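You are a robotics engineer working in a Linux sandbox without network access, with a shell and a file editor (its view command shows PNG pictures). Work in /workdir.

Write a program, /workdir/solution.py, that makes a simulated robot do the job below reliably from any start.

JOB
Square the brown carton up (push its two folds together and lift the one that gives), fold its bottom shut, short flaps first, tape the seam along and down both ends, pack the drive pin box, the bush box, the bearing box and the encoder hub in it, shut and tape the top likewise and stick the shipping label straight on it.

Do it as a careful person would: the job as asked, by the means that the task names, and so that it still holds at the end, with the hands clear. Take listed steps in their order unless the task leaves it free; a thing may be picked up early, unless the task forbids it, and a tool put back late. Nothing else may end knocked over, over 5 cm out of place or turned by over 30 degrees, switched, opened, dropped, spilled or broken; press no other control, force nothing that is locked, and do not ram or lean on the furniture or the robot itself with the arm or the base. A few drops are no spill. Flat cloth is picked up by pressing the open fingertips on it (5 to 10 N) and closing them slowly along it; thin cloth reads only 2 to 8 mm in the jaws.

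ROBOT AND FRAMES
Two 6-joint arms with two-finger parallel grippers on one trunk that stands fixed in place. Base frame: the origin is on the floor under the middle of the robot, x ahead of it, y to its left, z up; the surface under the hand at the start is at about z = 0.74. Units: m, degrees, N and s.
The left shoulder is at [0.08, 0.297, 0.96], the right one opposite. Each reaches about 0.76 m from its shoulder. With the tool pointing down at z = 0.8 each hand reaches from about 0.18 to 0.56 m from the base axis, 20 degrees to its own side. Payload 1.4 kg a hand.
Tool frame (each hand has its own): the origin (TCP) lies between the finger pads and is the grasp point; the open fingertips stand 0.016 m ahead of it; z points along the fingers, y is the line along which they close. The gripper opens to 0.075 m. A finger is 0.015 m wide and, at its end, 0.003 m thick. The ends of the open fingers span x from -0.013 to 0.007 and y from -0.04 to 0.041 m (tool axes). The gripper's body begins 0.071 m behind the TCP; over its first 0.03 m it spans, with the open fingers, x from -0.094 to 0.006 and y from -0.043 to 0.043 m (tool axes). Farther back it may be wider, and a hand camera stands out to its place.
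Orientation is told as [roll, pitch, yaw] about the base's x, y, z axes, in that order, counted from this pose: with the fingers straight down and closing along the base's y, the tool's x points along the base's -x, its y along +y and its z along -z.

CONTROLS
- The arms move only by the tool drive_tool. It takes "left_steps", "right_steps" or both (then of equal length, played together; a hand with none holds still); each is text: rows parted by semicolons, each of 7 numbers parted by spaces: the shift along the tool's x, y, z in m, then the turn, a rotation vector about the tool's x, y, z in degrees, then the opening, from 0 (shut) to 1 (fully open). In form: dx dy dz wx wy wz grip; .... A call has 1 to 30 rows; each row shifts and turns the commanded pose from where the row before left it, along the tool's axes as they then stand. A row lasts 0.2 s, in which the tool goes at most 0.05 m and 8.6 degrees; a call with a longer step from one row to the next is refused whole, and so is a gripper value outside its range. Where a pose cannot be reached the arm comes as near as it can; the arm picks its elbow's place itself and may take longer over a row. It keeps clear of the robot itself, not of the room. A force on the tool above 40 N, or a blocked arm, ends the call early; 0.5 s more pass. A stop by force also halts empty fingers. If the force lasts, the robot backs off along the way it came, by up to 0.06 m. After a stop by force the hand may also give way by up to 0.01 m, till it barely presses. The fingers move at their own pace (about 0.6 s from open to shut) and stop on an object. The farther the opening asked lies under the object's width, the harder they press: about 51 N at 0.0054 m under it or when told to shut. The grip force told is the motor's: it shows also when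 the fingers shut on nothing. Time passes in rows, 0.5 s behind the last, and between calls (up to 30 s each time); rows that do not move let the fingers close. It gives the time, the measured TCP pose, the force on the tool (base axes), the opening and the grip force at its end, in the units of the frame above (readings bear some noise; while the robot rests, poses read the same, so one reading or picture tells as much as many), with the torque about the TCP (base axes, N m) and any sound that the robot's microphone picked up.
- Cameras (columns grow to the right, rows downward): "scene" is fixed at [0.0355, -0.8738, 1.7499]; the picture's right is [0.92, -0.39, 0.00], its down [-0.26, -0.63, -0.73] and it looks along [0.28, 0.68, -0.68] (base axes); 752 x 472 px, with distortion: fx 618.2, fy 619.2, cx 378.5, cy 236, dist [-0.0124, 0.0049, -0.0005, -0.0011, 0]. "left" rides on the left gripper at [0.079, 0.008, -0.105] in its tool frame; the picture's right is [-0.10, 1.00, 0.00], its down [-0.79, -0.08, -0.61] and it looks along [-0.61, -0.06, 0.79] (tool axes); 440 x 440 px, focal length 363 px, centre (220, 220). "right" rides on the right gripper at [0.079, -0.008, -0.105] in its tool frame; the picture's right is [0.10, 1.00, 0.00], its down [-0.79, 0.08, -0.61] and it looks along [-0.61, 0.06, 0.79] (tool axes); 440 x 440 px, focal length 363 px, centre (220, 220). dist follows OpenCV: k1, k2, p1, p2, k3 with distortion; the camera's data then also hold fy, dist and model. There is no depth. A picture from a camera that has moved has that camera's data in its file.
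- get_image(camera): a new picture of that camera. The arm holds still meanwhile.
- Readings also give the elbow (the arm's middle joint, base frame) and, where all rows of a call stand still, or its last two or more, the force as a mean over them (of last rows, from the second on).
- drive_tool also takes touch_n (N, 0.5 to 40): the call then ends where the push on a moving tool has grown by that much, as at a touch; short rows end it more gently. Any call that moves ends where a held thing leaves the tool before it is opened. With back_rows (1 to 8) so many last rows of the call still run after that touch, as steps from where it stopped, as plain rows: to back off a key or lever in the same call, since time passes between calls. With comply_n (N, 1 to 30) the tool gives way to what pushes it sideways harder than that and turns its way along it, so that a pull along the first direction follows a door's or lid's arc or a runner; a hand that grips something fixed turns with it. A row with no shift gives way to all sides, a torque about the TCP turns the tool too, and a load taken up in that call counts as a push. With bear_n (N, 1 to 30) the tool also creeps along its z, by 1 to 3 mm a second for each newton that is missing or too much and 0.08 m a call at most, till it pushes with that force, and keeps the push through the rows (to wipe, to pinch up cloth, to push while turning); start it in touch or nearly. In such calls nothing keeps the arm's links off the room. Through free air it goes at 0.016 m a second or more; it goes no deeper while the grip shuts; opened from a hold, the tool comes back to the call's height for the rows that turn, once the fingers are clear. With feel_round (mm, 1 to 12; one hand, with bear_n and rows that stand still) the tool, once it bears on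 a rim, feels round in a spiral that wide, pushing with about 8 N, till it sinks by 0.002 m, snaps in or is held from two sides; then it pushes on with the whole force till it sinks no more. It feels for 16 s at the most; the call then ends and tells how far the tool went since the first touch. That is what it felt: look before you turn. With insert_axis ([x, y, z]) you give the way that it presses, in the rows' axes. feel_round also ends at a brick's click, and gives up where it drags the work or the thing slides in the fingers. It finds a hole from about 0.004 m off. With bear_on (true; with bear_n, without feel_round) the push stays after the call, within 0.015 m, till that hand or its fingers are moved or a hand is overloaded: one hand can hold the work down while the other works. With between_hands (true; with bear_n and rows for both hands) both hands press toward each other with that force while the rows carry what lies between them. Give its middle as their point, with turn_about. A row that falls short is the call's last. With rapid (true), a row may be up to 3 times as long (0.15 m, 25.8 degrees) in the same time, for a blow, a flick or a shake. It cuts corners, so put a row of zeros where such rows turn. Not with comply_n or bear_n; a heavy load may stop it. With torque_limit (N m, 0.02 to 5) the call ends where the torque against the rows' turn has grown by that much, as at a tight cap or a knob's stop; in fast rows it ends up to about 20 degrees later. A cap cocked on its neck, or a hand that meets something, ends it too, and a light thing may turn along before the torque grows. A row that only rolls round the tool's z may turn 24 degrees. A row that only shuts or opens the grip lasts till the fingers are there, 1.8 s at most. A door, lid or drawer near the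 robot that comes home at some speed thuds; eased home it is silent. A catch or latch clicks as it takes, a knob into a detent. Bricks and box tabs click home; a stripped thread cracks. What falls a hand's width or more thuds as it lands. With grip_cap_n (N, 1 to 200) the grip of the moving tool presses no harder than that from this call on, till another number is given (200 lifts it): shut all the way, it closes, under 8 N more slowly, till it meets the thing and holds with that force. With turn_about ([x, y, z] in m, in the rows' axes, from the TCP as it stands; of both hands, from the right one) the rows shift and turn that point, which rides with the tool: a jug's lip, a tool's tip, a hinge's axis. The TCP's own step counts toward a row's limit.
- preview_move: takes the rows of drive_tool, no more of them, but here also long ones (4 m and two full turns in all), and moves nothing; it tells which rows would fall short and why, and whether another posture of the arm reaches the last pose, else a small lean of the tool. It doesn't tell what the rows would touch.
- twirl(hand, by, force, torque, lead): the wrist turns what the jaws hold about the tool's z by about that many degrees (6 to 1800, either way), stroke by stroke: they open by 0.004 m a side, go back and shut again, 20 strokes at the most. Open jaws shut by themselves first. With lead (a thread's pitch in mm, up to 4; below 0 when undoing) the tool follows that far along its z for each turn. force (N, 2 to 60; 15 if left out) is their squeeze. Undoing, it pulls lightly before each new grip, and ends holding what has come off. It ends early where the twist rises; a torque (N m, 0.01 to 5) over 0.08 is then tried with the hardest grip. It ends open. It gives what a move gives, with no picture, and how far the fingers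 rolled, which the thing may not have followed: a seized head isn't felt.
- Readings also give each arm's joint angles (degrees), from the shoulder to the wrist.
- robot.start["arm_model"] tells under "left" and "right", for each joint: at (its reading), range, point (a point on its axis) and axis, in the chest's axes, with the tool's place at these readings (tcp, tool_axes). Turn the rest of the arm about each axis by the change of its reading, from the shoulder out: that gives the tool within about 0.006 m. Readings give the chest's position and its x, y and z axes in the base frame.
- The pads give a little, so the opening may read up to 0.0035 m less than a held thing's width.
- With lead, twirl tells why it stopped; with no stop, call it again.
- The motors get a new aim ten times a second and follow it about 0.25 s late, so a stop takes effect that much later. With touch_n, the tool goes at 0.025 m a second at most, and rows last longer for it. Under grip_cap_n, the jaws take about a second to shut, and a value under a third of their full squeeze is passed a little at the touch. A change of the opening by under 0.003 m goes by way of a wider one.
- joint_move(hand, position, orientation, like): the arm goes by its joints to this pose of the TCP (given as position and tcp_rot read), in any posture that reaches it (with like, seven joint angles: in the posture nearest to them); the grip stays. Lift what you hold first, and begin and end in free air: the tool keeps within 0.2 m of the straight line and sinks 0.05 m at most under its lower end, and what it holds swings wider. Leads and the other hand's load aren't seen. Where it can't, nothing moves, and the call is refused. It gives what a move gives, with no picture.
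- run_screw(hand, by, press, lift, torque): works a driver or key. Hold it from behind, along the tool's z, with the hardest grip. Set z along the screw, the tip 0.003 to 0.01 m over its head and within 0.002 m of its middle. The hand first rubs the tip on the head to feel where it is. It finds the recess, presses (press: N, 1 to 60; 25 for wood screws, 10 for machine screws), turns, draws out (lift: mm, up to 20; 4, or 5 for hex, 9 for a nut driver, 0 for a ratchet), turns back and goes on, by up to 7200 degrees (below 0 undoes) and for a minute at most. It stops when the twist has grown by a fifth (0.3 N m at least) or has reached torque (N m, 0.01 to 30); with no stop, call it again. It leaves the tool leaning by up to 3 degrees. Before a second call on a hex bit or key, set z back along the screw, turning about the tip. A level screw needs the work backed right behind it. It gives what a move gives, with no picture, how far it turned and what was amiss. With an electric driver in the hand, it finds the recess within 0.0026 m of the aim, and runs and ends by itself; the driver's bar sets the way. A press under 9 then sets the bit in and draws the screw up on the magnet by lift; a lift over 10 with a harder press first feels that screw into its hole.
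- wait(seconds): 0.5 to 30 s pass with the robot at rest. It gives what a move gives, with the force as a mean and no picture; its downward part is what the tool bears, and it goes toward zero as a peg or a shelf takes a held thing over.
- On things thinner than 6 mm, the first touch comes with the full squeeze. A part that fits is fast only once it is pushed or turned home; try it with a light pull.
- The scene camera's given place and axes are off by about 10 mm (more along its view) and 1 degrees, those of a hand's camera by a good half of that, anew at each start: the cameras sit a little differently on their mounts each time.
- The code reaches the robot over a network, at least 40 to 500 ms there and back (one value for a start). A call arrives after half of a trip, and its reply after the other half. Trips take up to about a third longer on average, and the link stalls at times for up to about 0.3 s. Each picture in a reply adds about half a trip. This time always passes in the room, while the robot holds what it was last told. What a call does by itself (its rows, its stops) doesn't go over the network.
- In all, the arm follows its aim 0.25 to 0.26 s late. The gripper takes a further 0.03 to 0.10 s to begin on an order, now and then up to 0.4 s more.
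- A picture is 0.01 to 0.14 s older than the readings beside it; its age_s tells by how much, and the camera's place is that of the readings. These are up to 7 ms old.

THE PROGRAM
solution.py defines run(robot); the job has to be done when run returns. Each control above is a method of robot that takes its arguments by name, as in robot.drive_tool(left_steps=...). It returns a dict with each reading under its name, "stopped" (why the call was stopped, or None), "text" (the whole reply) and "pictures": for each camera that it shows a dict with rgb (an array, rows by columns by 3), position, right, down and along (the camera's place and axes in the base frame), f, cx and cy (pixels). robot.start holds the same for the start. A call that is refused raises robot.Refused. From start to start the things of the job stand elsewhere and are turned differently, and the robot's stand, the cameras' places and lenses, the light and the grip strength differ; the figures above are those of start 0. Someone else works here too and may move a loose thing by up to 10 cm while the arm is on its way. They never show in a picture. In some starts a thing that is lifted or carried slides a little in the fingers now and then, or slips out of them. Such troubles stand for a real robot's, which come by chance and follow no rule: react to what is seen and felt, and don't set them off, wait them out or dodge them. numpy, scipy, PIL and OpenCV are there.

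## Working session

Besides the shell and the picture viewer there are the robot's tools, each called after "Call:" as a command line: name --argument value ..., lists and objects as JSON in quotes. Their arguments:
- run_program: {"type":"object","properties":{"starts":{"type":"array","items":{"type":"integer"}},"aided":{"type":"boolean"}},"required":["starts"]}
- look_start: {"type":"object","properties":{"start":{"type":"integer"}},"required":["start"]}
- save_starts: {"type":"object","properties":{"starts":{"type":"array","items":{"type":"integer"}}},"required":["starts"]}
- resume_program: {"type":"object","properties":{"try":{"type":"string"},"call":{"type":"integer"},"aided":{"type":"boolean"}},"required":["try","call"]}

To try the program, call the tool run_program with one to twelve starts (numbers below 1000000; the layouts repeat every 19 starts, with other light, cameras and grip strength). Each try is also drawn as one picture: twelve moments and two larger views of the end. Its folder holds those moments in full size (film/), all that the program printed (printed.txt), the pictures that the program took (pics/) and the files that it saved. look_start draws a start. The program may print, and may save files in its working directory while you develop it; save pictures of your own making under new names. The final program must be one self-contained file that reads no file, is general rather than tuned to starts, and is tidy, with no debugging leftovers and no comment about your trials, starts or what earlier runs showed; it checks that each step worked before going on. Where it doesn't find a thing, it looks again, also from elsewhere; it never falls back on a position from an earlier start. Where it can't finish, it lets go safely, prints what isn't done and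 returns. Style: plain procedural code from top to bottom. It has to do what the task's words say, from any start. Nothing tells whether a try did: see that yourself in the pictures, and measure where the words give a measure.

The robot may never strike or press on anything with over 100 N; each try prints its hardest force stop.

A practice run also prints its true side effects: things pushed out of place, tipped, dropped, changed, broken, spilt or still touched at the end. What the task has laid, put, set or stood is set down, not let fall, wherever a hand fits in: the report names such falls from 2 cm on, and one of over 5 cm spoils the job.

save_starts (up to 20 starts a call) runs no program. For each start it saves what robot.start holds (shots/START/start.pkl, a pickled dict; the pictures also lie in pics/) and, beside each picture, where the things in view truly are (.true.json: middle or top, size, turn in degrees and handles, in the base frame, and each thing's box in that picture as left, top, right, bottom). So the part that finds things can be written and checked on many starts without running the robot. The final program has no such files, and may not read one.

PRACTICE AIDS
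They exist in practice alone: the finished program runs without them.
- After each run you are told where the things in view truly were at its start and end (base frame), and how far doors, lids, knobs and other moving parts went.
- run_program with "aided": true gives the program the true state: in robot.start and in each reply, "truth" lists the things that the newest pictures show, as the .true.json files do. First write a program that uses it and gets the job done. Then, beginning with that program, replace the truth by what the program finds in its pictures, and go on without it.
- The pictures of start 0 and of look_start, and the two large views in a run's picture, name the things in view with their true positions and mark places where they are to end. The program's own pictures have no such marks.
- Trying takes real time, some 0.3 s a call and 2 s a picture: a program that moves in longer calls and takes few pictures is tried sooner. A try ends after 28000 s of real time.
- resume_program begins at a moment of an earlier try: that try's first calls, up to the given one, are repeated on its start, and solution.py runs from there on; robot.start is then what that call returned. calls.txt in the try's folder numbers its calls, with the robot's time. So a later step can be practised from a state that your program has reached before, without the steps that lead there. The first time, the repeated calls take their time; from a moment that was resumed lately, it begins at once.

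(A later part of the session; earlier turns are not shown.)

Call:
run_program --starts '[0,1,3,4,5,7,8,12,13,15,17,18]' --aided true

```text
start 0: the program ran to its end; ended at 557 s after 321 calls; force stops 0; side effects: none; picture: runs/049_start0/film.png
truly, at the start (base frame, m): brown carton middle [0.345, -0.048, 0.742], turned -71.0 degrees; drive pin box middle [0.302, 0.175, 0.755], turned -6.0 degrees; brown carton inside top [0.303, -0.063, 0.828], turned -71.0 degrees; bush box middle [0.252, 0.314, 0.755], turned -110.0 degrees; bearing box middle [0.332, 0.352, 0.75], turned -7.0 degrees; encoder hub middle [0.418, 0.201, 0.753], turned -116.0 degrees; shipping label middle [0.508, 0.146, 0.815], turned -85.0 degrees; brown carton left bottom flap middle [0.249, -0.045, 0.749], turned to 0.0 degrees (shut 90.0, open 0.0); brown carton left wall middle [0.334, -0.015, 0.749], turned to 2.0 degrees (shut 90.0, open 0.0); brown carton front bottom flap middle [0.257, -0.079, 0.742], turned to 0.0 degrees (shut 90.0, open 0.0); brown carton left top flap middle [0.419, 0.014, 0.749], turned to 0.0 degrees (shut 90.0, open 0.0); brown carton front top flap middle [0.434, -0.017, 0.742], turned to 0.0 degrees (shut 90.0, open 0.0); brown carton back bottom flap middle [0.313, -0.24, 0.752], turned to 0.0 degrees (shut 90.0, open 0.0); brown carton back wall middle [0.401, -0.209, 0.752], turned to 178.0 degrees (shut 90.0, open 0.0); label feeder middle [0.533, 0.148, 0.777], turned -85.0 degrees; brown carton right bottom flap middle [0.328, -0.272, 0.745], turned to -0.0 degrees (shut 90.0, open 0.0)
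truly, at the end (base frame, m): brown carton middle [0.385, -0.155, 0.742], turned -85.0 degrees; bush box middle [0.252, 0.314, 0.755], turned -110.0 degrees; bearing box middle [0.332, 0.352, 0.75], turned -7.0 degrees; encoder hub middle [0.418, 0.201, 0.753], turned -116.0 degrees; shipping label middle [0.508, 0.146, 0.815], turned -85.0 degrees; brown carton right bottom flap middle [0.309, -0.329, 0.814], turned to -0.0 degrees (shut 90.0, open 0.0); red tape gun middle [0.351, -0.621, 0.769], turned 35.0 degrees; brown carton back bottom flap middle [0.299, -0.253, 0.889], turned to 0.0 degrees (shut 90.0, open 0.0); brown carton back wall middle [0.392, -0.246, 0.889], turned to 122.4 degrees (shut 90.0, open 0.0); brown carton back top flap middle [0.486, -0.238, 0.889], turned to 0.0 degrees (shut 90.0, open 0.0); label feeder middle [0.533, 0.148, 0.777], turned -85.0 degrees; brown carton front bottom flap middle [0.292, -0.163, 0.742], turned to 0.8 degrees (shut 90.0, open 0.0); brown carton left bottom flap middle [0.289, -0.086, 0.817], turned to 0.0 degrees (shut 90.0, open 0.0)
truly, parts that move: brown carton left bottom flap turns from 90 (shut) to 0 (open) degrees: 0 at the start, 0 to 0 on the way, 0 at the end; brown carton left wall turns from 90 (shut) to 0 (open) degrees: 2 at the start, 2 to 135 on the way, 57.6 at the end; brown carton front bottom flap turns from 90 (shut) to 0 (open) degrees: 0 at the start, 0 to 0.8 on the way, 0.8 at the end; brown carton left top flap turns from 90 (shut) to 0 (open) degrees: 0 at the start, 0 to 0 on the way, 0 at the end; brown carton front top flap turns from 90 (shut) to 0 (open) degrees: 0 at the start, 0 to 0.1 on the way, 0.1 at the end; brown carton back bottom flap turns from 90 (shut) to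 0 (open) degrees: 0 at the start, 0 to 0 on the way, 0 at the end; brown carton back wall turns from 90 (shut) to 0 (open) degrees: 178 at the start, 45 to 178 on the way, 122.4 at the end; brown carton right bottom flap turns from 90 (shut) to 0 (open) degrees: -0 at the start, -0 to -0 on the way, -0 at the end

start 1: the program ran to its end; ended at 1380 s after 637 calls; force stops 0; side effects: none; picture: runs/049_start1/film.png
truly, at the start (base frame, m): brown carton middle [0.339, -0.113, 0.742], turned -86.0 degrees; drive pin box middle [0.28, 0.28, 0.755], turned -60.0 degrees; brown carton inside top [0.295, -0.116, 0.828], turned -86.0 degrees; bush box middle [0.232, 0.178, 0.755], turned -13.0 degrees; bearing box middle [0.343, 0.168, 0.75], turned -177.0 degrees; encoder hub middle [0.298, 0.072, 0.753], turned 71.0 degrees; shipping label middle [0.482, 0.074, 0.815], turned -103.0 degrees; brown carton left bottom flap middle [0.247, -0.084, 0.749], turned to 0.0 degrees (shut 90.0, open 0.0); brown carton front bottom flap middle [0.245, -0.12, 0.742], turned to 0.0 degrees (shut 90.0, open 0.0); brown carton left wall middle [0.337, -0.078, 0.749], turned to 2.0 degrees (shut 90.0, open 0.0); brown carton left top flap middle [0.426, -0.072, 0.749], turned to 0.0 degrees (shut 90.0, open 0.0); label feeder middle [0.508, 0.068, 0.777], turned -103.0 degrees; brown carton front top flap middle [0.433, -0.107, 0.742], turned to 0.0 degrees (shut 90.0, open 0.0); brown carton back bottom flap middle [0.257, -0.289, 0.752], turned to 0.0 degrees (shut 90.0, open 0.0); brown carton back wall middle [0.35, -0.283, 0.752], turned to 178.0 degrees (shut 90.0, open 0.0); brown carton right bottom flap middle [0.263, -0.324, 0.745],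 turned to -0.0 degrees (shut 90.0, open 0.0)
truly, at the end (base frame, m): brown carton middle [0.461, -0.26, 0.792], turned -80.0 degrees; drive pin box middle [0.41, -0.269, 0.761], turned 101.0 degrees; bush box middle [0.352, -0.281, 0.761], turned -79.0 degrees; bearing box middle [0.351, -0.281, 0.786], turned 101.0 degrees; encoder hub middle [0.392, 0.086, 0.753], turned 69.0 degrees; shipping label middle [0.482, 0.074, 0.815], turned -103.0 degrees; brown carton right top flap middle [0.399, -0.398, 0.882], turned to 0.0 degrees (shut 90.0, open 0.0); brown carton back top flap middle [0.292, -0.296, 0.886], turned to 0.8 degrees (shut 90.0, open 0.0); brown carton right wall middle [0.398, -0.398, 0.792], turned to 88.4 degrees (shut 90.0, open 0.0); red tape gun middle [0.353, -0.648, 0.769], turned 36.0 degrees; brown carton back wall middle [0.291, -0.297, 0.792], turned to 91.6 degrees (shut 90.0, open 0.0); brown carton right bottom flap middle [0.39, -0.356, 0.747], turned to 92.3 degrees (shut 90.0, open 0.0); brown carton front top flap middle [0.461, -0.261, 0.886], turned to 0.6 degrees (shut 90.0, open 0.0); brown carton left top flap middle [0.354, -0.159, 0.882], turned to 0.0 degrees (shut 90.0, open 0.0); brown carton left bottom flap middle [0.363, -0.201, 0.746], turned to 90.0 degrees (shut 90.0, open 0.0); brown carton left wall middle [0.354, -0.159, 0.792], turned to 88.4 degrees (shut 90.0, open 0.0)
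truly, parts that move: brown carton left bottom flap turns from 90 (shut) to 0 (open) degrees: 0 at the start, 0 to 162.8 on the way, 90 at the end; brown carton front bottom flap turns from 90 (shut) to 0 (open) degrees: 0 at the start, 0 to 90.7 on the way, 90.3 at the end; brown carton left wall turns from 90 (shut) to 0 (open) degrees: 2 at the start, 2 to 135 on the way, 88.4 at the end; brown carton left top flap turns from 90 (shut) to 0 (open) degrees: 0 at the start, 0 to 0 on the way, 0 at the end; brown carton front top flap turns from 90 (shut) to 0 (open) degrees: 0 at the start, -0.2 to 3.5 on the way, 0.6 at the end; brown carton back bottom flap turns from 90 (shut) to 0 (open) degrees: 0 at the start, -0.9 to 90.5 on the way, 90.3 at the end; brown carton back wall turns from 90 (shut) to 0 (open) degrees: 178 at the start, 45 to 178 on the way, 91.6 at the end; brown carton right bottom flap turns from 90 (shut) to 0 (open) degrees: -0 at the start, -0 to 162.1 on the way, 92.3 at the end

start 3: the program ran to its end; ended at 1128 s after 637 calls; force stops 0; side effects: none; picture: runs/049_start3/film.png
truly, at the start (base frame, m): drive pin box middle [0.607, 0.274, 0.755], turned 180.0 degrees; brown carton inside top [0.43, -0.065, 0.828], turned -90.0 degrees; bush box middle [0.414, 0.202, 0.755], turned 102.0 degrees; bearing box middle [0.325, 0.144, 0.75], turned -97.0 degrees; encoder hub middle [0.513, 0.11, 0.753], turned 0.0 degrees; shipping label middle [0.59, 0.18, 0.815], turned -90.0 degrees; brown carton front bottom flap middle [0.381, -0.065, 0.742], turned to 0.0 degrees (shut 90.0, open 0.0); brown carton left bottom flap middle [0.385, -0.03, 0.749], turned to 0.0 degrees (shut 90.0, open 0.0); brown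 carton back bottom flap middle [0.381, -0.235, 0.752], turned to 0.0 degrees (shut 90.0, open 0.0); brown carton left wall middle [0.475, -0.03, 0.749], turned to 2.0 degrees (shut 90.0, open 0.0); brown carton right bottom flap middle [0.385, -0.27, 0.745], turned to -0.0 degrees (shut 90.0, open 0.0); brown carton back wall middle [0.475, -0.235, 0.752], turned to 178.0 degrees (shut 90.0, open 0.0); brown carton right wall middle [0.475, -0.27, 0.745], turned to 2.0 degrees (shut 90.0, open 0.0); brown carton left top flap middle [0.565, -0.03, 0.749], turned to 0.0 degrees (shut 90.0, open 0.0); brown carton front top flap middle [0.569, -0.065, 0.742], turned to 0.0 degrees (shut 90.0, open 0.0); brown carton back top flap middle [0.569, -0.235, 0.752], turned to 0.0 degrees (shut 90.0, open 0.0)
truly, at the end (base frame, m): brown carton middle [0.495, -0.136, 0.792], turned -62.0 degrees; drive pin box middle [0.446, -0.166, 0.76], turned 118.0 degrees; bearing box middle [0.395, -0.195, 0.785], turned -153.0 degrees; encoder hub middle [0.45, -0.165, 0.788], turned -61.0 degrees; shipping label middle [0.59, 0.18, 0.815], turned -90.0 degrees; brown carton back wall middle [0.344, -0.221, 0.792], turned to 92.1 degrees (shut 90.0, open 0.0); brown carton back top flap middle [0.343, -0.222, 0.886], turned to -1.4 degrees (shut 90.0, open 0.0); brown carton back bottom flap middle [0.382, -0.201, 0.742], turned to 90.0 degrees (shut 90.0, open 0.0); brown carton right top flap middle [0.455, -0.249, 0.841], turned to 87.5 degrees (shut 90.0, open 0.0); brown carton right wall middle [0.476, -0.286, 0.792], turned to 87.9 degrees (shut 90.0, open 0.0); brown carton left top flap middle [0.384, -0.108, 0.835], turned to 95.9 degrees (shut 90.0, open 0.0); brown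 carton left bottom flap middle [0.384, -0.108, 0.745], turned to 89.7 degrees (shut 90.0, open 0.0); brown carton left wall middle [0.363, -0.071, 0.792], turned to 87.9 degrees (shut 90.0, open 0.0); label feeder middle [0.616, 0.18, 0.777], turned -90.0 degrees; brown carton front top flap middle [0.495, -0.136, 0.886], turned to -0.2 degrees (shut 90.0, open 0.0); red tape gun middle [0.382, -0.648, 0.769], turned 35.0 degrees
truly, parts that move: brown carton front bottom flap turns from 90 (shut) to 0 (open) degrees: 0 at the start, -1.3 to 90.5 on the way, 90 at the end; brown carton left bottom flap turns from 90 (shut) to 0 (open) degrees: 0 at the start, 0 to 163.3 on the way, 89.7 at the end; brown carton back bottom flap turns from 90 (shut) to 0 (open) degrees: 0 at the start, -1.5 to 90.3 on the way, 90 at the end; brown carton left wall turns from 90 (shut) to 0 (open) degrees: 2 at the start, 2 to 135 on the way, 87.9 at the end; brown carton right bottom flap turns from 90 (shut) to 0 (open) degrees: -0 at the start, -0 to 161.7 on the way, 89.7 at the end; brown carton back wall turns from 90 (shut) to 0 (open) degrees: 178 at the start, 45 to 178 on the way, 92.1 at the end; brown carton right wall turns from 90 (shut) to 0 (open) degrees: 2 at the start, 2 to 135 on the way, 87.9 at the end; brown carton left top flap turns from 90 (shut) to 0 (open) degrees: 0 at the start, 0 to 159.8 on the way, 95.9 at the end

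start 4: the program ran to its end; ended at 1184 s after 644 calls; force stops 0; side effects: none; picture: runs/049_start4/film.png
truly, at the start (base frame, m): brown carton middle [0.344, -0.111, 0.742], turned -66.0 degrees; brown carton inside top [0.304, -0.13, 0.828], turned -66.0 degrees; bush box middle [0.284, 0.253, 0.755], turned 103.0 degrees; bearing box middle [0.275, 0.072, 0.75], turned -91.0 degrees; encoder hub middle [0.351, 0.078, 0.753], turned -77.0 degrees; shipping label middle [0.513, 0.1, 0.815], turned -117.0 degrees; brown carton left bottom flap middle [0.248, -0.116, 0.749], turned to 0.0 degrees (shut 90.0, open 0.0); brown carton left wall middle [0.33, -0.079, 0.749], turned to 2.0 degrees (shut 90.0, open 0.0); brown carton front bottom flap middle [0.259, -0.15, 0.742], turned to 0.0 degrees (shut 90.0, open 0.0); brown carton left top flap middle [0.412, -0.042, 0.749], turned to 0.0 degrees (shut 90.0, open 0.0); brown carton front top flap middle [0.43, -0.072, 0.742], turned to 0.0 degrees (shut 90.0, open 0.0); brown carton back wall middle [0.415, -0.266, 0.752], turned to 178.0 degrees (shut 90.0, open 0.0); brown carton back bottom flap middle [0.329, -0.305, 0.752], turned to 0.0 degrees (shut 90.0, open 0.0); brown carton back top flap middle [0.5, -0.227, 0.752], turned to 0.0 degrees (shut 90.0, open 0.0); label feeder middle [0.536, 0.089, 0.777], turned -117.0 degrees
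truly, at the end (base frame, m): brown carton middle [0.493, -0.138, 0.792], turned -62.0 degrees; drive pin box middle [0.446, -0.165, 0.76], turned 117.0 degrees; bearing box middle [0.39, -0.193, 0.785], turned 118.0 degrees; encoder hub middle [0.446, -0.161, 0.788], turned -142.0 degrees; shipping label middle [0.513, 0.1, 0.815], turned -117.0 degrees; brown carton back wall middle [0.34, -0.221, 0.792], turned to 90.9 degrees (shut 90.0, open 0.0); brown carton back top flap middle [0.339, -0.221, 0.886], turned to -1.4 degrees (shut 90.0, open 0.0); brown carton back bottom flap middle [0.378, -0.201, 0.742], turned to 90.0 degrees (shut 90.0, open 0.0); brown carton front top flap middle [0.493, -0.138, 0.886], turned to -0.1 degrees (shut 90.0, open 0.0); brown carton right top flap middle [0.452, -0.25, 0.838], turned to 91.3 degrees (shut 90.0, open 0.0); brown carton left top flap middle [0.38, -0.109, 0.834], turned to 96.4 degrees (shut 90.0, open 0.0); brown carton right bottom flap middle [0.452, -0.25, 0.745], turned to 89.8 degrees (shut 90.0, open 0.0); brown carton right wall middle [0.473, -0.288, 0.792], turned to 89.1 degrees (shut 90.0, open 0.0); brown carton left wall middle [0.36, -0.072, 0.792], turned to 89.1 degrees (shut 90.0, open 0.0); label feeder middle [0.536, 0.089, 0.777], turned -117.0 degrees; leaflet middle [0.753, -0.152, 0.873], turned -93.0 degrees
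truly, parts that move: brown carton left bottom flap turns from 90 (shut) to 0 (open) degrees: 0 at the start, 0 to 162.4 on the way, 89.8 at the end; brown carton left wall turns from 90 (shut) to 0 (open) degrees: 2 at the start, 2 to 135 on the way, 89.1 at the end; brown carton front bottom flap turns from 90 (shut) to 0 (open) degrees: 0 at the start, 0 to 90.8 on the way, 90 at the end; brown carton left top flap turns from 90 (shut) to 0 (open) degrees: 0 at the start, 0 to 160.9 on the way, 96.4 at the end; brown carton front top flap turns from 90 (shut) to 0 (open) degrees: 0 at the start, -0.4 to 6.4 on the way, -0.1 at the end; brown carton back wall turns from 90 (shut) to 0 (open) degrees: 178 at the start, 45 to 178 on the way, 90.9 at the end; brown carton back bottom flap turns from 90 (shut) to 0 (open) degrees: 0 at the start, -0.2 to 90.6 on the way, 90 at the end; brown carton back top flap turns from 90 (shut) to 0 (open) degrees: 0 at the start, -5.1 to 1.4 on the way, -1.4 at the end

start 5: the program ran to its end; ended at 1312 s after 662 calls; force stops 0; side effects: none; picture: runs/049_start5/film.png
truly, at the start (base frame, m): brown carton middle [0.35, -0.175, 0.742], turned -102.0 degrees; drive pin box middle [0.429, 0.171, 0.755], turned -9.0 degrees; brown carton inside top [0.306, -0.166, 0.828], turned -102.0 degrees; bush box middle [0.339, 0.25, 0.755], turned -75.0 degrees; bearing box middle [0.237, 0.02, 0.75], turned -173.0 degrees; encoder hub middle [0.315, 0.025, 0.753], turned 169.0 degrees; shipping label middle [0.522, 0.033, 0.815], turned -60.0 degrees; brown carton left bottom flap middle [0.27, -0.122, 0.749], turned to 0.0 degrees (shut 90.0, open 0.0); brown carton left wall middle [0.357, -0.141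, 0.749], turned to 2.0 degrees (shut 90.0, open 0.0); brown carton front bottom flap middle [0.258, -0.155, 0.742], turned to 0.0 degrees (shut 90.0, open 0.0); brown carton left top flap middle [0.445, -0.16, 0.749], turned to 0.0 degrees (shut 90.0, open 0.0); brown carton front top flap middle [0.442, -0.195, 0.742], turned to 0.0 degrees (shut 90.0, open 0.0); label feeder middle [0.545, 0.046, 0.777], turned -60.0 degrees; brown carton back bottom flap middle [0.222, -0.321, 0.752], turned to 0.0 degrees (shut 90.0, open 0.0); brown carton back wall middle [0.314, -0.341, 0.752], turned to 178.0 degrees (shut 90.0, open 0.0); brown carton right bottom flap middle [0.219, -0.356, 0.745], turned to -0.0 degrees (shut 90.0, open 0.0)
truly, at the end (base frame, m): brown carton middle [0.552, -0.139, 0.792], turned -72.0 degrees; shipping label middle [0.522, 0.033, 0.815], turned -60.0 degrees; red tape gun middle [0.382, -0.646, 0.769], turned 26.0 degrees; brown carton right top flap middle [0.494, -0.244, 0.838], turned to 91.4 degrees (shut 90.0, open 0.0); brown carton right wall middle [0.508, -0.284, 0.792], turned to 87.8 degrees (shut 90.0, open 0.0); brown carton back wall middle [0.389, -0.198, 0.792], turned to 92.2 degrees (shut 90.0, open 0.0); brown carton back top flap middle [0.43, -0.185, 0.843], turned to 90.3 degrees (shut 90.0, open 0.0); brown carton front top flap middle [0.511, -0.152, 0.843], turned to 90.4 degrees (shut 90.0, open 0.0)
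truly, parts that move: brown carton left bottom flap turns from 90 (shut) to 0 (open) degrees: 0 at the start, 0 to 163.1 on the way, 89.7 at the end; brown carton left wall turns from 90 (shut) to 0 (open) degrees: 2 at the start, 2 to 135 on the way, 87.8 at the end; brown carton front bottom flap turns from 90 (shut) to 0 (open) degrees: 0 at the start, -1.1 to 90.5 on the way, 90 at the end; brown carton left top flap turns from 90 (shut) to 0 (open) degrees: 0 at the start, 0 to 160.1 on the way, 96.9 at the end; brown carton front top flap turns from 90 (shut) to 0 (open) degrees: 0 at the start, -0.1 to 90.5 on the way, 90.4 at the end; brown carton back bottom flap turns from 90 (shut) to 0 (open) degrees: 0 at the start, -1.5 to 90.4 on the way, 90 at the end; brown carton back wall turns from 90 (shut) to 0 (open) degrees: 178 at the start, 45 to 178 on the way, 92.2 at the end; brown carton right bottom flap turns from 90 (shut) to 0 (open) degrees: -0 at the start, -0 to 162.1 on the way, 90.2 at the end

start 7: the program ran to its end; ended at 524 s after 322 calls; force stops 0; side effects: none; picture: runs/049_start7/film.png
truly, at the start (base frame, m): brown carton middle [0.335, -0.154, 0.742], turned -101.0 degrees; drive pin box middle [0.315, 0.097, 0.755], turned -18.0 degrees; brown carton inside top [0.291, -0.145, 0.828], turned -101.0 degrees; bush box middle [0.307, 0.213, 0.755], turned -120.0 degrees; bearing box middle [0.194, 0.076, 0.75], turned -55.0 degrees; encoder hub middle [0.333, 0.313, 0.753], turned -102.0 degrees; shipping label middle [0.484, 0.08, 0.815], turned -97.0 degrees; brown carton left wall middle [0.342, -0.12, 0.749], turned to 2.0 degrees (shut 90.0, open 0.0); brown carton left bottom flap middle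 [0.254, -0.102, 0.749], turned to 0.0 degrees (shut 90.0, open 0.0); brown carton front bottom flap middle [0.243, -0.136, 0.742], turned to 0.0 degrees (shut 90.0, open 0.0); brown carton left top flap middle [0.43, -0.138, 0.749], turned to 0.0 degrees (shut 90.0, open 0.0); brown carton front top flap middle [0.427, -0.173, 0.742], turned to 0.0 degrees (shut 90.0, open 0.0); label feeder middle [0.51, 0.076, 0.777], turned -97.0 degrees; brown carton back wall middle [0.301, -0.321, 0.752], turned to 178.0 degrees (shut 90.0, open 0.0); brown carton back bottom flap middle [0.209, -0.302, 0.752], turned to 0.0 degrees (shut 90.0, open 0.0); brown carton back top flap middle [0.393, -0.34, 0.752], turned to 0.0 degrees (shut 90.0, open 0.0)
truly, at the end (base frame, m): brown carton middle [0.343, -0.175, 0.742], turned -84.0 degrees; drive pin box middle [0.315, 0.097, 0.755], turned -18.0 degrees; bearing box middle [0.194, 0.076, 0.75], turned -55.0 degrees; shipping label middle [0.484, 0.08, 0.815], turned -97.0 degrees; brown carton right bottom flap middle [0.27, -0.346, 0.817], turned to -0.0 degrees (shut 90.0, open 0.0); brown carton right wall middle [0.359, -0.337, 0.817], turned to 61.3 degrees (shut 90.0, open 0.0); brown carton back bottom flap middle [0.258, -0.266, 0.895], turned to 0.0 degrees (shut 90.0, open 0.0); brown carton back wall middle [0.351, -0.256, 0.895], turned to 118.7 degrees (shut 90.0, open 0.0); red tape gun middle [0.35, -0.646, 0.769], turned 35.0 degrees; brown carton right top flap middle [0.449, -0.328, 0.817], turned to 0.0 degrees (shut 90.0, open 0.0); brown carton back top flap middle [0.444, -0.247, 0.895], turned to 0.0 degrees (shut 90.0, open 0.0); brown carton front bottom flap middle [0.249, -0.185, 0.742], turned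 to 0.7 degrees (shut 90.0, open 0.0); label feeder middle [0.51, 0.076, 0.777], turned -97.0 degrees; brown carton left bottom flap middle [0.245, -0.104, 0.819], turned to 0.0 degrees (shut 90.0, open 0.0); leaflet middle [0.654, -0.301, 0.873], turned -82.0 degrees; brown carton front top flap middle [0.436, -0.166, 0.742], turned to 0.1 degrees (shut 90.0, open 0.0)
truly, parts that move: brown carton left wall turns from 90 (shut) to 0 (open) degrees: 2 at the start, 2 to 135 on the way, 61.3 at the end; brown carton left bottom flap turns from 90 (shut) to 0 (open) degrees: 0 at the start, 0 to 0 on the way, 0 at the end; brown carton front bottom flap turns from 90 (shut) to 0 (open) degrees: 0 at the start, 0 to 0.7 on the way, 0.7 at the end; brown carton left top flap turns from 90 (shut) to 0 (open) degrees: 0 at the start, 0 to 0 on the way, 0 at the end; brown carton front top flap turns from 90 (shut) to 0 (open) degrees: 0 at the start, 0 to 0.1 on the way, 0.1 at the end; brown carton back wall turns from 90 (shut) to 0 (open) degrees: 178 at the start, 45 to 178 on the way, 118.7 at the end; brown carton back bottom flap turns from 90 (shut) to 0 (open) degrees: 0 at the start, 0 to 0 on the way, 0 at the end; brown carton back top flap turns from 90 (shut) to 0 (open) degrees: 0 at the start, 0 to 0 on the way, 0 at the end

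start 8: the program ran to its end; ended at 665 s after 357 calls; force stops 0; side effects: none; picture: runs/049_start8/film.png
truly, at the start (base frame, m): brown carton middle [0.405, -0.19, 0.742], turned -88.0 degrees; drive pin box middle [0.339, 0.114, 0.755], turned 15.0 degrees; brown carton inside top [0.361, -0.192, 0.828], turned -88.0 degrees; bush box middle [0.243, 0.06, 0.755], turned -100.0 degrees; bearing box middle [0.299, 0.212, 0.75], turned -97.0 degrees; encoder hub middle [0.379, 0.036, 0.753], turned 172.0 degrees; shipping label middle [0.472, 0.165, 0.815], turned -98.0 degrees; brown carton front bottom flap middle [0.311, -0.194, 0.742], turned to 0.0 degrees (shut 90.0, open 0.0); brown carton left bottom flap middle [0.314, -0.159, 0.749], turned to 0.0 degrees (shut 90.0, open 0.0); brown carton left wall middle [0.404, -0.155, 0.749], turned to 2.0 degrees (shut 90.0, open 0.0); brown carton back bottom flap middle [0.318, -0.364, 0.752], turned to 0.0 degrees (shut 90.0, open 0.0); brown carton back wall middle [0.412, -0.36, 0.752], turned to 178.0 degrees (shut 90.0, open 0.0); brown carton left top flap middle [0.494, -0.152, 0.749], turned to 0.0 degrees (shut 90.0, open 0.0); brown carton front top flap middle [0.499, -0.187, 0.742], turned to 0.0 degrees (shut 90.0, open 0.0); brown carton right bottom flap middle [0.323, -0.399, 0.745], turned to -0.0 degrees (shut 90.0, open 0.0); brown carton right wall middle [0.413, -0.395, 0.745], turned to 2.0 degrees (shut 90.0, open 0.0)
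truly, at the end (base frame, m): brown carton middle [0.383, -0.179, 0.742], turned -86.0 degrees; drive pin box middle [0.339, 0.114, 0.755], turned 15.0 degrees; bush box middle [0.243, 0.06, 0.755], turned -100.0 degrees; bearing box middle [0.299, 0.212, 0.75], turned -97.0 degrees; encoder hub middle [0.353, 0.298, 0.753], turned 172.0 degrees; shipping label middle [0.472, 0.165, 0.815], turned -98.0 degrees; brown carton right bottom flap middle [0.305, -0.35, 0.815], turned to -0.0 degrees (shut 90.0, open 0.0); brown carton back bottom flap middle [0.295, -0.273, 0.891], turned to 0.0 degrees (shut 90.0, open 0.0); brown carton right wall middle [0.394, -0.344, 0.815], turned to 58.6 degrees (shut 90.0, open 0.0); red tape gun middle [0.353, -0.645, 0.769], turned 35.0 degrees; brown carton back wall middle [0.389, -0.267, 0.891], turned to 121.4 degrees (shut 90.0, open 0.0); brown carton right top flap middle [0.484, -0.338, 0.815], turned to 0.0 degrees (shut 90.0, open 0.0); brown carton back top flap middle [0.483, -0.261, 0.891], turned to 0.0 degrees (shut 90.0, open 0.0); label feeder middle [0.498, 0.161, 0.777], turned -98.0 degrees; brown carton front bottom flap middle [0.29, -0.185, 0.743], turned to 1.0 degrees (shut 90.0, open 0.0); brown carton left bottom flap middle [0.288, -0.108, 0.817], turned to 0.0 degrees (shut 90.0, open 0.0)
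truly, parts that move: brown carton front bottom flap turns from 90 (shut) to 0 (open) degrees: 0 at the start, 0 to 1 on the way, 1 at the end; brown carton left bottom flap turns from 90 (shut) to 0 (open) degrees: 0 at the start, 0 to 0 on the way, 0 at the end; brown carton left wall turns from 90 (shut) to 0 (open) degrees: 2 at the start, 2 to 135 on the way, 58.6 at the end; brown carton back bottom flap turns from 90 (shut) to 0 (open) degrees: 0 at the start, 0 to 0 on the way, 0 at the end; brown carton back wall turns from 90 (shut) to 0 (open) degrees: 178 at the start, 45 to 178 on the way, 121.4 at the end; brown carton left top flap turns from 90 (shut) to 0 (open) degrees: 0 at the start, 0 to 0 on the way, 0 at the end; brown carton front top flap turns from 90 (shut) to 0 (open) degrees: 0 at the start, 0 to 0.1 on the way, 0.1 at the end; brown carton right bottom flap turns from 90 (shut) to 0 (open) degrees: -0 at the start, -0 to -0 on the way, -0 at the end

start 12: the program ran to its end; ended at 538 s after 325 calls; force stops 0; side effects: none; picture: runs/049_start12/film.png
truly, at the start (base frame, m): brown carton middle [0.286, -0.189, 0.742], turned -89.0 degrees; drive pin box middle [0.279, 0.271, 0.755], turned -41.0 degrees; brown carton inside top [0.241, -0.19, 0.828], turned -89.0 degrees; bush box middle [0.277, 0.168, 0.755], turned -98.0 degrees; bearing box middle [0.198, 0.064, 0.75], turned -15.0 degrees; encoder hub middle [0.314, 0.071, 0.753], turned -139.0 degrees; shipping label middle [0.461, 0.068, 0.815], turned -91.0 degrees; brown carton left top flap middle [0.375, -0.153, 0.749], turned to 0.0 degrees (shut 90.0, open 0.0); brown carton left wall middle [0.285, -0.154, 0.749], turned to 2.0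 degrees (shut 90.0, open 0.0); brown carton front top flap middle [0.38, -0.188, 0.742], turned to 0.0 degrees (shut 90.0, open 0.0); brown carton left bottom flap middle [0.195, -0.155, 0.749], turned to 0.0 degrees (shut 90.0, open 0.0); label feeder middle [0.487, 0.067, 0.777], turned -91.0 degrees; brown carton back top flap middle [0.382, -0.358, 0.752], turned to 0.0 degrees (shut 90.0, open 0.0); brown carton front bottom flap middle [0.192, -0.19, 0.742], turned to 0.0 degrees (shut 90.0, open 0.0); brown carton back wall middle [0.288, -0.359, 0.752], turned to 178.0 degrees (shut 90.0, open 0.0); brown carton right top flap middle [0.378, -0.393, 0.745], turned to -0.0 degrees (shut 90.0, open 0.0)
truly, at the end (base frame, m): brown carton middle [0.331, -0.205, 0.742], turned -87.0 degrees; drive pin box middle [0.279, 0.271, 0.755], turned -41.0 degrees; bush box middle [0.277, 0.168, 0.755], turned -98.0 degrees; bearing box middle [0.198, 0.064, 0.75], turned -15.0 degrees; encoder hub middle [0.314, 0.071, 0.753], turned -139.0 degrees; shipping label middle [0.461, 0.068, 0.815], turned -91.0 degrees; brown carton right bottom flap middle [0.25, -0.376, 0.815], turned to -0.0 degrees (shut 90.0, open 0.0); brown carton right wall middle [0.34, -0.371, 0.815], turned to 58.5 degrees (shut 90.0, open 0.0); brown carton back bottom flap middle [0.242, -0.299, 0.891], turned to 0.0 degrees (shut 90.0, open 0.0); brown carton back wall middle [0.335, -0.294, 0.891], turned to 121.5 degrees (shut 90.0, open 0.0); brown carton right top flap middle [0.429, -0.366, 0.815], turned to -0.0 degrees (shut 90.0, open 0.0); red tape gun middle [0.29, -0.647, 0.769], turned 34.0 degrees; brown carton back top flap middle [0.429, -0.288, 0.891], turned to 0.0 degrees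 (shut 90.0, open 0.0); brown carton front bottom flap middle [0.237, -0.21, 0.742], turned to 0.7 degrees (shut 90.0, open 0.0); brown carton left bottom flap middle [0.237, -0.133, 0.817], turned to 0.0 degrees (shut 90.0, open 0.0); brown carton left wall middle [0.326, -0.128, 0.817], turned to 58.5 degrees (shut 90.0, open 0.0)
truly, parts that move: brown carton left top flap turns from 90 (shut) to 0 (open) degrees: 0 at the start, 0 to 0 on the way, 0 at the end; brown carton left wall turns from 90 (shut) to 0 (open) degrees: 2 at the start, 2 to 135 on the way, 58.5 at the end; brown carton front top flap turns from 90 (shut) to 0 (open) degrees: 0 at the start, 0 to 0.1 on the way, 0.1 at the end; brown carton left bottom flap turns from 90 (shut) to 0 (open) degrees: 0 at the start, 0 to 0 on the way, 0 at the end; brown carton back top flap turns from 90 (shut) to 0 (open) degrees: 0 at the start, 0 to 0 on the way, 0 at the end; brown carton front bottom flap turns from 90 (shut) to 0 (open) degrees: 0 at the start, 0 to 0.7 on the way, 0.7 at the end; brown carton back wall turns from 90 (shut) to 0 (open) degrees: 178 at the start, 45 to 178 on the way, 121.5 at the end; brown carton right top flap turns from 90 (shut) to 0 (open) degrees: -0 at the start, -0 to -0 on the way, -0 at the end

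start 13: the program ran to its end; ended at 1404 s after 716 calls; force stops 0; side effects: none; picture: runs/049_start13/film.png
truly, at the start (base frame, m): brown carton middle [0.424, -0.209, 0.742], turned -90.0 degrees; drive pin box middle [0.512, 0.146, 0.755], turned 87.0 degrees; brown carton inside top [0.379, -0.209, 0.828], turned -90.0 degrees; bush box middle [0.343, 0.15, 0.755], turned -83.0 degrees; bearing box middle [0.354, 0.0, 0.75], turned 61.0 degrees; encoder hub middle [0.445, 0.007, 0.753], turned 35.0 degrees; shipping label middle [0.623, 0.093, 0.815], turned -91.0 degrees; brown carton left bottom flap middle [0.334, -0.174, 0.749], turned to 0.0 degrees (shut 90.0, open 0.0); brown carton front bottom flap middle [0.33, -0.209, 0.742], turned to 0.0 degrees (shut 90.0, open 0.0); brown carton left wall middle [0.424, -0.174, 0.749], turned to 2.0 degrees (shut 90.0, open 0.0); brown carton back bottom flap middle [0.329, -0.379, 0.752], turned to 0.0 degrees (shut 90.0, open 0.0); brown carton back wall middle [0.423, -0.379, 0.752], turned to 178.0 degrees (shut 90.0, open 0.0); brown carton right bottom flap middle [0.333, -0.414, 0.745], turned to -0.0 degrees (shut 90.0, open 0.0); brown carton left top flap middle [0.514, -0.175, 0.749], turned to 0.0 degrees (shut 90.0, open 0.0); brown carton front top flap middle [0.518, -0.21, 0.742], turned to 0.0 degrees (shut 90.0, open 0.0); brown carton right wall middle [0.423, -0.414, 0.745], turned to 2.0 degrees (shut 90.0, open 0.0)
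truly, at the end (base frame, m): brown carton middle [0.507, -0.134, 0.792], turned -60.0 degrees; shipping label middle [0.379, -0.171, 0.845], turned -150.0 degrees; brown carton right top flap middle [0.471, -0.248, 0.836], turned to 94.6 degrees (shut 90.0, open 0.0); brown carton back wall middle [0.359, -0.224, 0.792], turned to 91.6 degrees (shut 90.0, open 0.0); brown carton back top flap middle [0.396, -0.203, 0.843], turned to 90.3 degrees (shut 90.0, open 0.0); brown carton right wall middle [0.493, -0.285, 0.792], turned to 88.4 degrees (shut 90.0, open 0.0); red tape gun middle [0.645, -0.57, 0.769], turned 101.0 degrees; brown carton front top flap middle [0.47, -0.156, 0.843], turned to 90.4 degrees (shut 90.0, open 0.0); brown carton left top flap middle [0.395, -0.11, 0.834], turned to 96.8 degrees (shut 90.0, open 0.0)
truly, parts that move: brown carton left bottom flap turns from 90 (shut) to 0 (open) degrees: 0 at the start, 0 to 161.9 on the way, 89.7 at the end; brown carton front bottom flap turns from 90 (shut) to 0 (open) degrees: 0 at the start, -0.2 to 90.5 on the way, 90 at the end; brown carton left wall turns from 90 (shut) to 0 (open) degrees: 2 at the start, 2 to 135 on the way, 88.4 at the end; brown carton back bottom flap turns from 90 (shut) to 0 (open) degrees: 0 at the start, -1.4 to 90.4 on the way, 90 at the end; brown carton back wall turns from 90 (shut) to 0 (open) degrees: 178 at the start, 45 to 178 on the way, 91.6 at the end; brown carton right bottom flap turns from 90 (shut) to 0 (open) degrees: -0 at the start, -0.1 to 162.4 on the way, 89.7 at the end; brown carton left top flap turns from 90 (shut) to 0 (open) degrees: 0 at the start, 0 to 161 on the way, 96.8 at the end; brown carton front top flap turns from 90 (shut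) to 0 (open) degrees: 0 at the start, -0.5 to 90.5 on the way, 90.4 at the end

start 15: the program ran to its end; ended at 413 s after 216 calls; force stops 0; side effects: none; picture: runs/049_start15/film.png
truly, at the start (base frame, m): brown carton middle [0.347, -0.217, 0.742], turned -60.0 degrees; brown carton inside top [0.308, -0.24, 0.828], turned -60.0 degrees; bush box middle [0.362, 0.024, 0.755], turned -17.0 degrees; bearing box middle [0.267, 0.002, 0.75], turned -162.0 degrees; encoder hub middle [0.47, 0.087, 0.753], turned 50.0 degrees; shipping label middle [0.553, -0.071, 0.815], turned -108.0 degrees; brown carton back wall middle [0.432, -0.364, 0.752], turned to 178.0 degrees (shut 90.0, open 0.0); brown carton left wall middle [0.329, -0.187, 0.749], turned to 2.0 degrees (shut 90.0, open 0.0); brown carton front bottom flap middle [0.266, -0.264, 0.742], turned to 0.0 degrees (shut 90.0, open 0.0); brown carton left bottom flap middle [0.251, -0.232, 0.749], turned to 0.0 degrees (shut 90.0, open 0.0); brown carton back bottom flap middle [0.351, -0.411, 0.752], turned to 0.0 degrees (shut 90.0, open 0.0); brown carton front top flap middle [0.428, -0.17, 0.742], turned to 0.0 degrees (shut 90.0, open 0.0); brown carton left top flap middle [0.407, -0.142, 0.749], turned to 0.0 degrees (shut 90.0, open 0.0); brown carton back top flap middle [0.513, -0.317, 0.752], turned to 0.0 degrees (shut 90.0, open 0.0); label feeder middle [0.578, -0.078, 0.777], turned -108.0 degrees; leaflet middle [0.725, -0.405, 0.873], turned -94.0 degrees
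truly, at the end (base frame, m): brown carton middle [0.338, -0.227, 0.742], turned -31.0 degrees; bearing box middle [0.353, 0.085, 0.75], turned 168.0 degrees; encoder hub middle [0.47, 0.087, 0.753], turned 50.0 degrees; shipping label middle [0.553, -0.071, 0.815], turned -108.0 degrees; brown carton back bottom flap middle [0.333, -0.333, 0.908], turned to -0.5 degrees (shut 90.0, open 0.0); brown carton right bottom flap middle [0.417, -0.379, 0.824], turned to 1.2 degrees (shut 90.0, open 0.0); red tape gun middle [0.357, -0.645, 0.769], turned 34.0 degrees; brown carton back wall middle [0.381, -0.253, 0.908], turned to 107.2 degrees (shut 90.0, open 0.0); brown carton right wall middle [0.464, -0.303, 0.824], turned to 72.8 degrees (shut 90.0, open 0.0); brown carton left bottom flap middle [0.209, -0.254, 0.825], turned to 0.0 degrees (shut 90.0, open 0.0); brown carton front bottom flap middle [0.29, -0.307, 0.743], turned to 1.1 degrees (shut 90.0, open 0.0); brown carton back top flap middle [0.43, -0.172, 0.909], turned to -0.9 degrees (shut 90.0, open 0.0); brown carton left wall middle [0.255, -0.177, 0.825], turned to 72.8 degrees (shut 90.0, open 0.0); brown carton right top flap middle [0.51, -0.225, 0.824], turned to 0.1 degrees (shut 90.0, open 0.0); brown carton left top flap middle [0.302, -0.1, 0.825], turned to 0.0 degrees (shut 90.0, open 0.0); brown carton front top flap middle [0.387, -0.146, 0.743], turned to 1.0 degrees (shut 90.0, open 0.0)
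truly, parts that move: brown carton back wall turns from 90 (shut) to 0 (open) degrees: 178 at the start, 45 to 178 on the way, 107.2 at the end; brown carton left wall turns from 90 (shut) to 0 (open) degrees: 2 at the start, 2 to 135 on the way, 72.8 at the end; brown carton front bottom flap turns from 90 (shut) to 0 (open) degrees: 0 at the start, 0 to 1.1 on the way, 1.1 at the end; brown carton left bottom flap turns from 90 (shut) to 0 (open) degrees: 0 at the start, 0 to 0 on the way, 0 at the end; brown carton back bottom flap turns from 90 (shut) to 0 (open) degrees: 0 at the start, -1.4 to 0 on the way, -0.5 at the end; brown carton front top flap turns from 90 (shut) to 0 (open) degrees: 0 at the start, 0 to 3.8 on the way, 1 at the end; brown carton left top flap turns from 90 (shut) to 0 (open) degrees: 0 at the start, -0.1 to 0 on the way, 0 at the end; brown carton back top flap turns from 90 (shut) to 0 (open) degrees: 0 at the start, -2 to 0 on the way, -0.9 at the end

start 17: the program ran to its end; ended at 860 s after 452 calls; force stops 0; side effects: none; picture: runs/049_start17/film.png
truly, at the start (base frame, m): brown carton middle [0.411, -0.102, 0.742], turned -86.0 degrees; drive pin box middle [0.411, 0.305, 0.755], turned -95.0 degrees; brown carton inside top [0.367, -0.106, 0.828], turned -86.0 degrees; bush box middle [0.275, 0.236, 0.755], turned -113.0 degrees; bearing box middle [0.386, 0.222, 0.75], turned 4.0 degrees; encoder hub middle [0.341, 0.132, 0.753], turned 79.0 degrees; shipping label middle [0.491, 0.16, 0.815], turned -99.0 degrees; brown carton left bottom flap middle [0.319, -0.074, 0.749], turned to 0.0 degrees (shut 90.0, open 0.0); brown carton front bottom flap middle [0.318, -0.109, 0.742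], turned to 0.0 degrees (shut 90.0, open 0.0); brown carton left wall middle [0.409, -0.067, 0.749], turned to 2.0 degrees (shut 90.0, open 0.0); brown carton left top flap middle [0.499, -0.061, 0.749], turned to 0.0 degrees (shut 90.0, open 0.0); brown carton back bottom flap middle [0.33, -0.279, 0.752], turned to 0.0 degrees (shut 90.0, open 0.0); brown carton front top flap middle [0.505, -0.096, 0.742], turned to 0.0 degrees (shut 90.0, open 0.0); label feeder middle [0.517, 0.156, 0.777], turned -99.0 degrees; brown carton back wall middle [0.424, -0.272, 0.752], turned to 178.0 degrees (shut 90.0, open 0.0); brown carton right bottom flap middle [0.337, -0.314, 0.745], turned to -0.0 degrees (shut 90.0, open 0.0)
truly, at the end (base frame, m): brown carton middle [0.461, -0.257, 0.792], turned -78.0 degrees; drive pin box middle [0.411, 0.305, 0.755], turned -95.0 degrees; brown carton inside top [0.376, -0.275, 0.748], turned -78.0 degrees; bush box middle [0.275, 0.236, 0.755], turned -113.0 degrees; bearing box middle [0.386, 0.222, 0.75], turned 4.0 degrees; shipping label middle [0.491, 0.16, 0.815], turned -99.0 degrees; brown carton right top flap middle [0.402, -0.396, 0.882], turned to -0.0 degrees (shut 90.0, open 0.0); brown carton back top flap middle [0.293, -0.296, 0.886], turned to 1.2 degrees (shut 90.0, open 0.0); brown carton right wall middle [0.401, -0.396, 0.792], turned to 88.6 degrees (shut 90.0, open 0.0); red tape gun middle [0.361, -0.615, 0.769], turned 36.0 degrees; brown carton back wall middle [0.292, -0.296, 0.792], turned to 91.4 degrees (shut 90.0, open 0.0); brown carton right bottom flap middle [0.392, -0.354, 0.747], turned to 92.2 degrees (shut 90.0, open 0.0); brown carton front top flap middle [0.461, -0.257, 0.886], turned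 to -0.1 degrees (shut 90.0, open 0.0); brown carton back bottom flap middle [0.334, -0.287, 0.742], turned to 90.3 degrees (shut 90.0, open 0.0); brown carton front bottom flap middle [0.419, -0.266, 0.742], turned to 90.5 degrees (shut 90.0, open 0.0); label feeder middle [0.517, 0.156, 0.777], turned -99.0 degrees
truly, parts that move: brown carton left bottom flap turns from 90 (shut) to 0 (open) degrees: 0 at the start, 0 to 163.3 on the way, 95.1 at the end; brown carton front bottom flap turns from 90 (shut) to 0 (open) degrees: 0 at the start, -0.2 to 90.7 on the way, 90.5 at the end; brown carton left wall turns from 90 (shut) to 0 (open) degrees: 2 at the start, 2 to 135 on the way, 88.6 at the end; brown carton left top flap turns from 90 (shut) to 0 (open) degrees: 0 at the start, 0 to 0 on the way, 0 at the end; brown carton back bottom flap turns from 90 (shut) to 0 (open) degrees: 0 at the start, -1.4 to 90.5 on the way, 90.3 at the end; brown carton front top flap turns from 90 (shut) to 0 (open) degrees: 0 at the start, -0.4 to 4.2 on the way, -0.1 at the end; brown carton back wall turns from 90 (shut) to 0 (open) degrees: 178 at the start, 45 to 178 on the way, 91.4 at the end; brown carton right bottom flap turns from 90 (shut) to 0 (open) degrees: -0 at the start, -0 to 162.3 on the way, 92.2 at the end

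start 18: the program ran to its end; ended at 579 s after 339 calls; force stops 0; side effects: none; picture: runs/049_start18/film.png
truly, at the start (base frame, m): drive pin box middle [0.242, 0.1, 0.755], turned 23.0 degrees; brown carton inside top [0.393, -0.182, 0.828], turned -113.0 degrees; bush box middle [0.253, 0.01, 0.755], turned -156.0 degrees; bearing box middle [0.338, 0.073, 0.75], turned 180.0 degrees; encoder hub middle [0.272, -0.081, 0.753], turned 15.0 degrees; shipping label middle [0.456, 0.071, 0.815], turned -99.0 degrees; brown carton back bottom flap middle [0.282, -0.32, 0.752], turned to 0.0 degrees (shut 90.0, open 0.0); brown carton front bottom flap middle [0.348, -0.163, 0.742], turned to 0.0 degrees (shut 90.0, open 0.0); brown carton left bottom flap middle [0.365, -0.132, 0.749], turned to 0.0 degrees (shut 90.0, open 0.0); brown carton back wall middle [0.369, -0.356, 0.752], turned to 178.0 degrees (shut 90.0, open 0.0); brown carton right bottom flap middle [0.272, -0.354, 0.745], turned to -0.0 degrees (shut 90.0, open 0.0); brown carton left wall middle [0.448, -0.167, 0.749], turned to 2.0 degrees (shut 90.0, open 0.0); brown carton right wall middle [0.355, -0.389, 0.745], turned to 2.0 degrees (shut 90.0, open 0.0); brown carton back top flap middle [0.455, -0.392, 0.752], turned to 0.0 degrees (shut 90.0, open 0.0); brown carton front top flap middle [0.521, -0.236, 0.742], turned to 0.0 degrees (shut 90.0, open 0.0); brown carton left top flap middle [0.531, -0.202, 0.749], turned to 0.0 degrees (shut 90.0, open 0.0)
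truly, at the end (base frame, m): brown carton middle [0.338, -0.254, 0.742], turned -94.0 degrees; drive pin box middle [0.242, 0.1, 0.755], turned 23.0 degrees; bush box middle [0.253, 0.01, 0.755], turned -156.0 degrees; bearing box middle [0.338, 0.073, 0.75], turned 180.0 degrees; encoder hub middle [0.349, 0.178, 0.753], turned 16.0 degrees; shipping label middle [0.456, 0.071, 0.815], turned -99.0 degrees; brown carton back wall middle [0.331, -0.341, 0.891], turned to 121.0 degrees (shut 90.0, open 0.0); brown carton right wall middle [0.325, -0.419, 0.816], turned to 59.0 degrees (shut 90.0, open 0.0); brown carton right bottom flap middle [0.235, -0.412, 0.815], turned to -0.0 degrees (shut 90.0, open 0.0); brown carton back bottom flap middle [0.237, -0.334, 0.891], turned to 0.0 degrees (shut 90.0, open 0.0); brown carton right top flap middle [0.415, -0.425, 0.815], turned to 0.0 degrees (shut 90.0, open 0.0); brown carton back top flap middle [0.425, -0.348, 0.891], turned to 0.0 degrees (shut 90.0, open 0.0); red tape gun middle [0.409, -0.677, 0.769], turned 25.0 degrees; brown carton front bottom flap middle [0.244, -0.247, 0.742], turned to 0.5 degrees (shut 90.0, open 0.0); brown carton left wall middle [0.343, -0.176, 0.818], turned to 59.0 degrees (shut 90.0, open 0.0); brown carton left bottom flap middle [0.254, -0.169, 0.818], turned to 0.0 degrees (shut 90.0, open 0.0)
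truly, parts that move: brown carton back bottom flap turns from 90 (shut) to 0 (open) degrees: 0 at the start, 0 to 0 on the way, 0 at the end; brown carton front bottom flap turns from 90 (shut) to 0 (open) degrees: 0 at the start, 0 to 0.5 on the way, 0.5 at the end; brown carton left bottom flap turns from 90 (shut) to 0 (open) degrees: 0 at the start, 0 to 0 on the way, 0 at the end; brown carton back wall turns from 90 (shut) to 0 (open) degrees: 178 at the start, 45 to 178 on the way, 121 at the end; brown carton right bottom flap turns from 90 (shut) to 0 (open) degrees: -0 at the start, -0 to -0 on the way, -0 at the end; brown carton left wall turns from 90 (shut) to 0 (open) degrees: 2 at the start, 2 to 135 on the way, 59 at the end; brown carton right wall turns from 90 (shut) to 0 (open) degrees: 2 at the start, 2 to 135 on the way, 59 at the end; brown carton back top flap turns from 90 (shut) to 0 (open) degrees: 0 at the start, 0 to 0 on the way, 0 at the end
```

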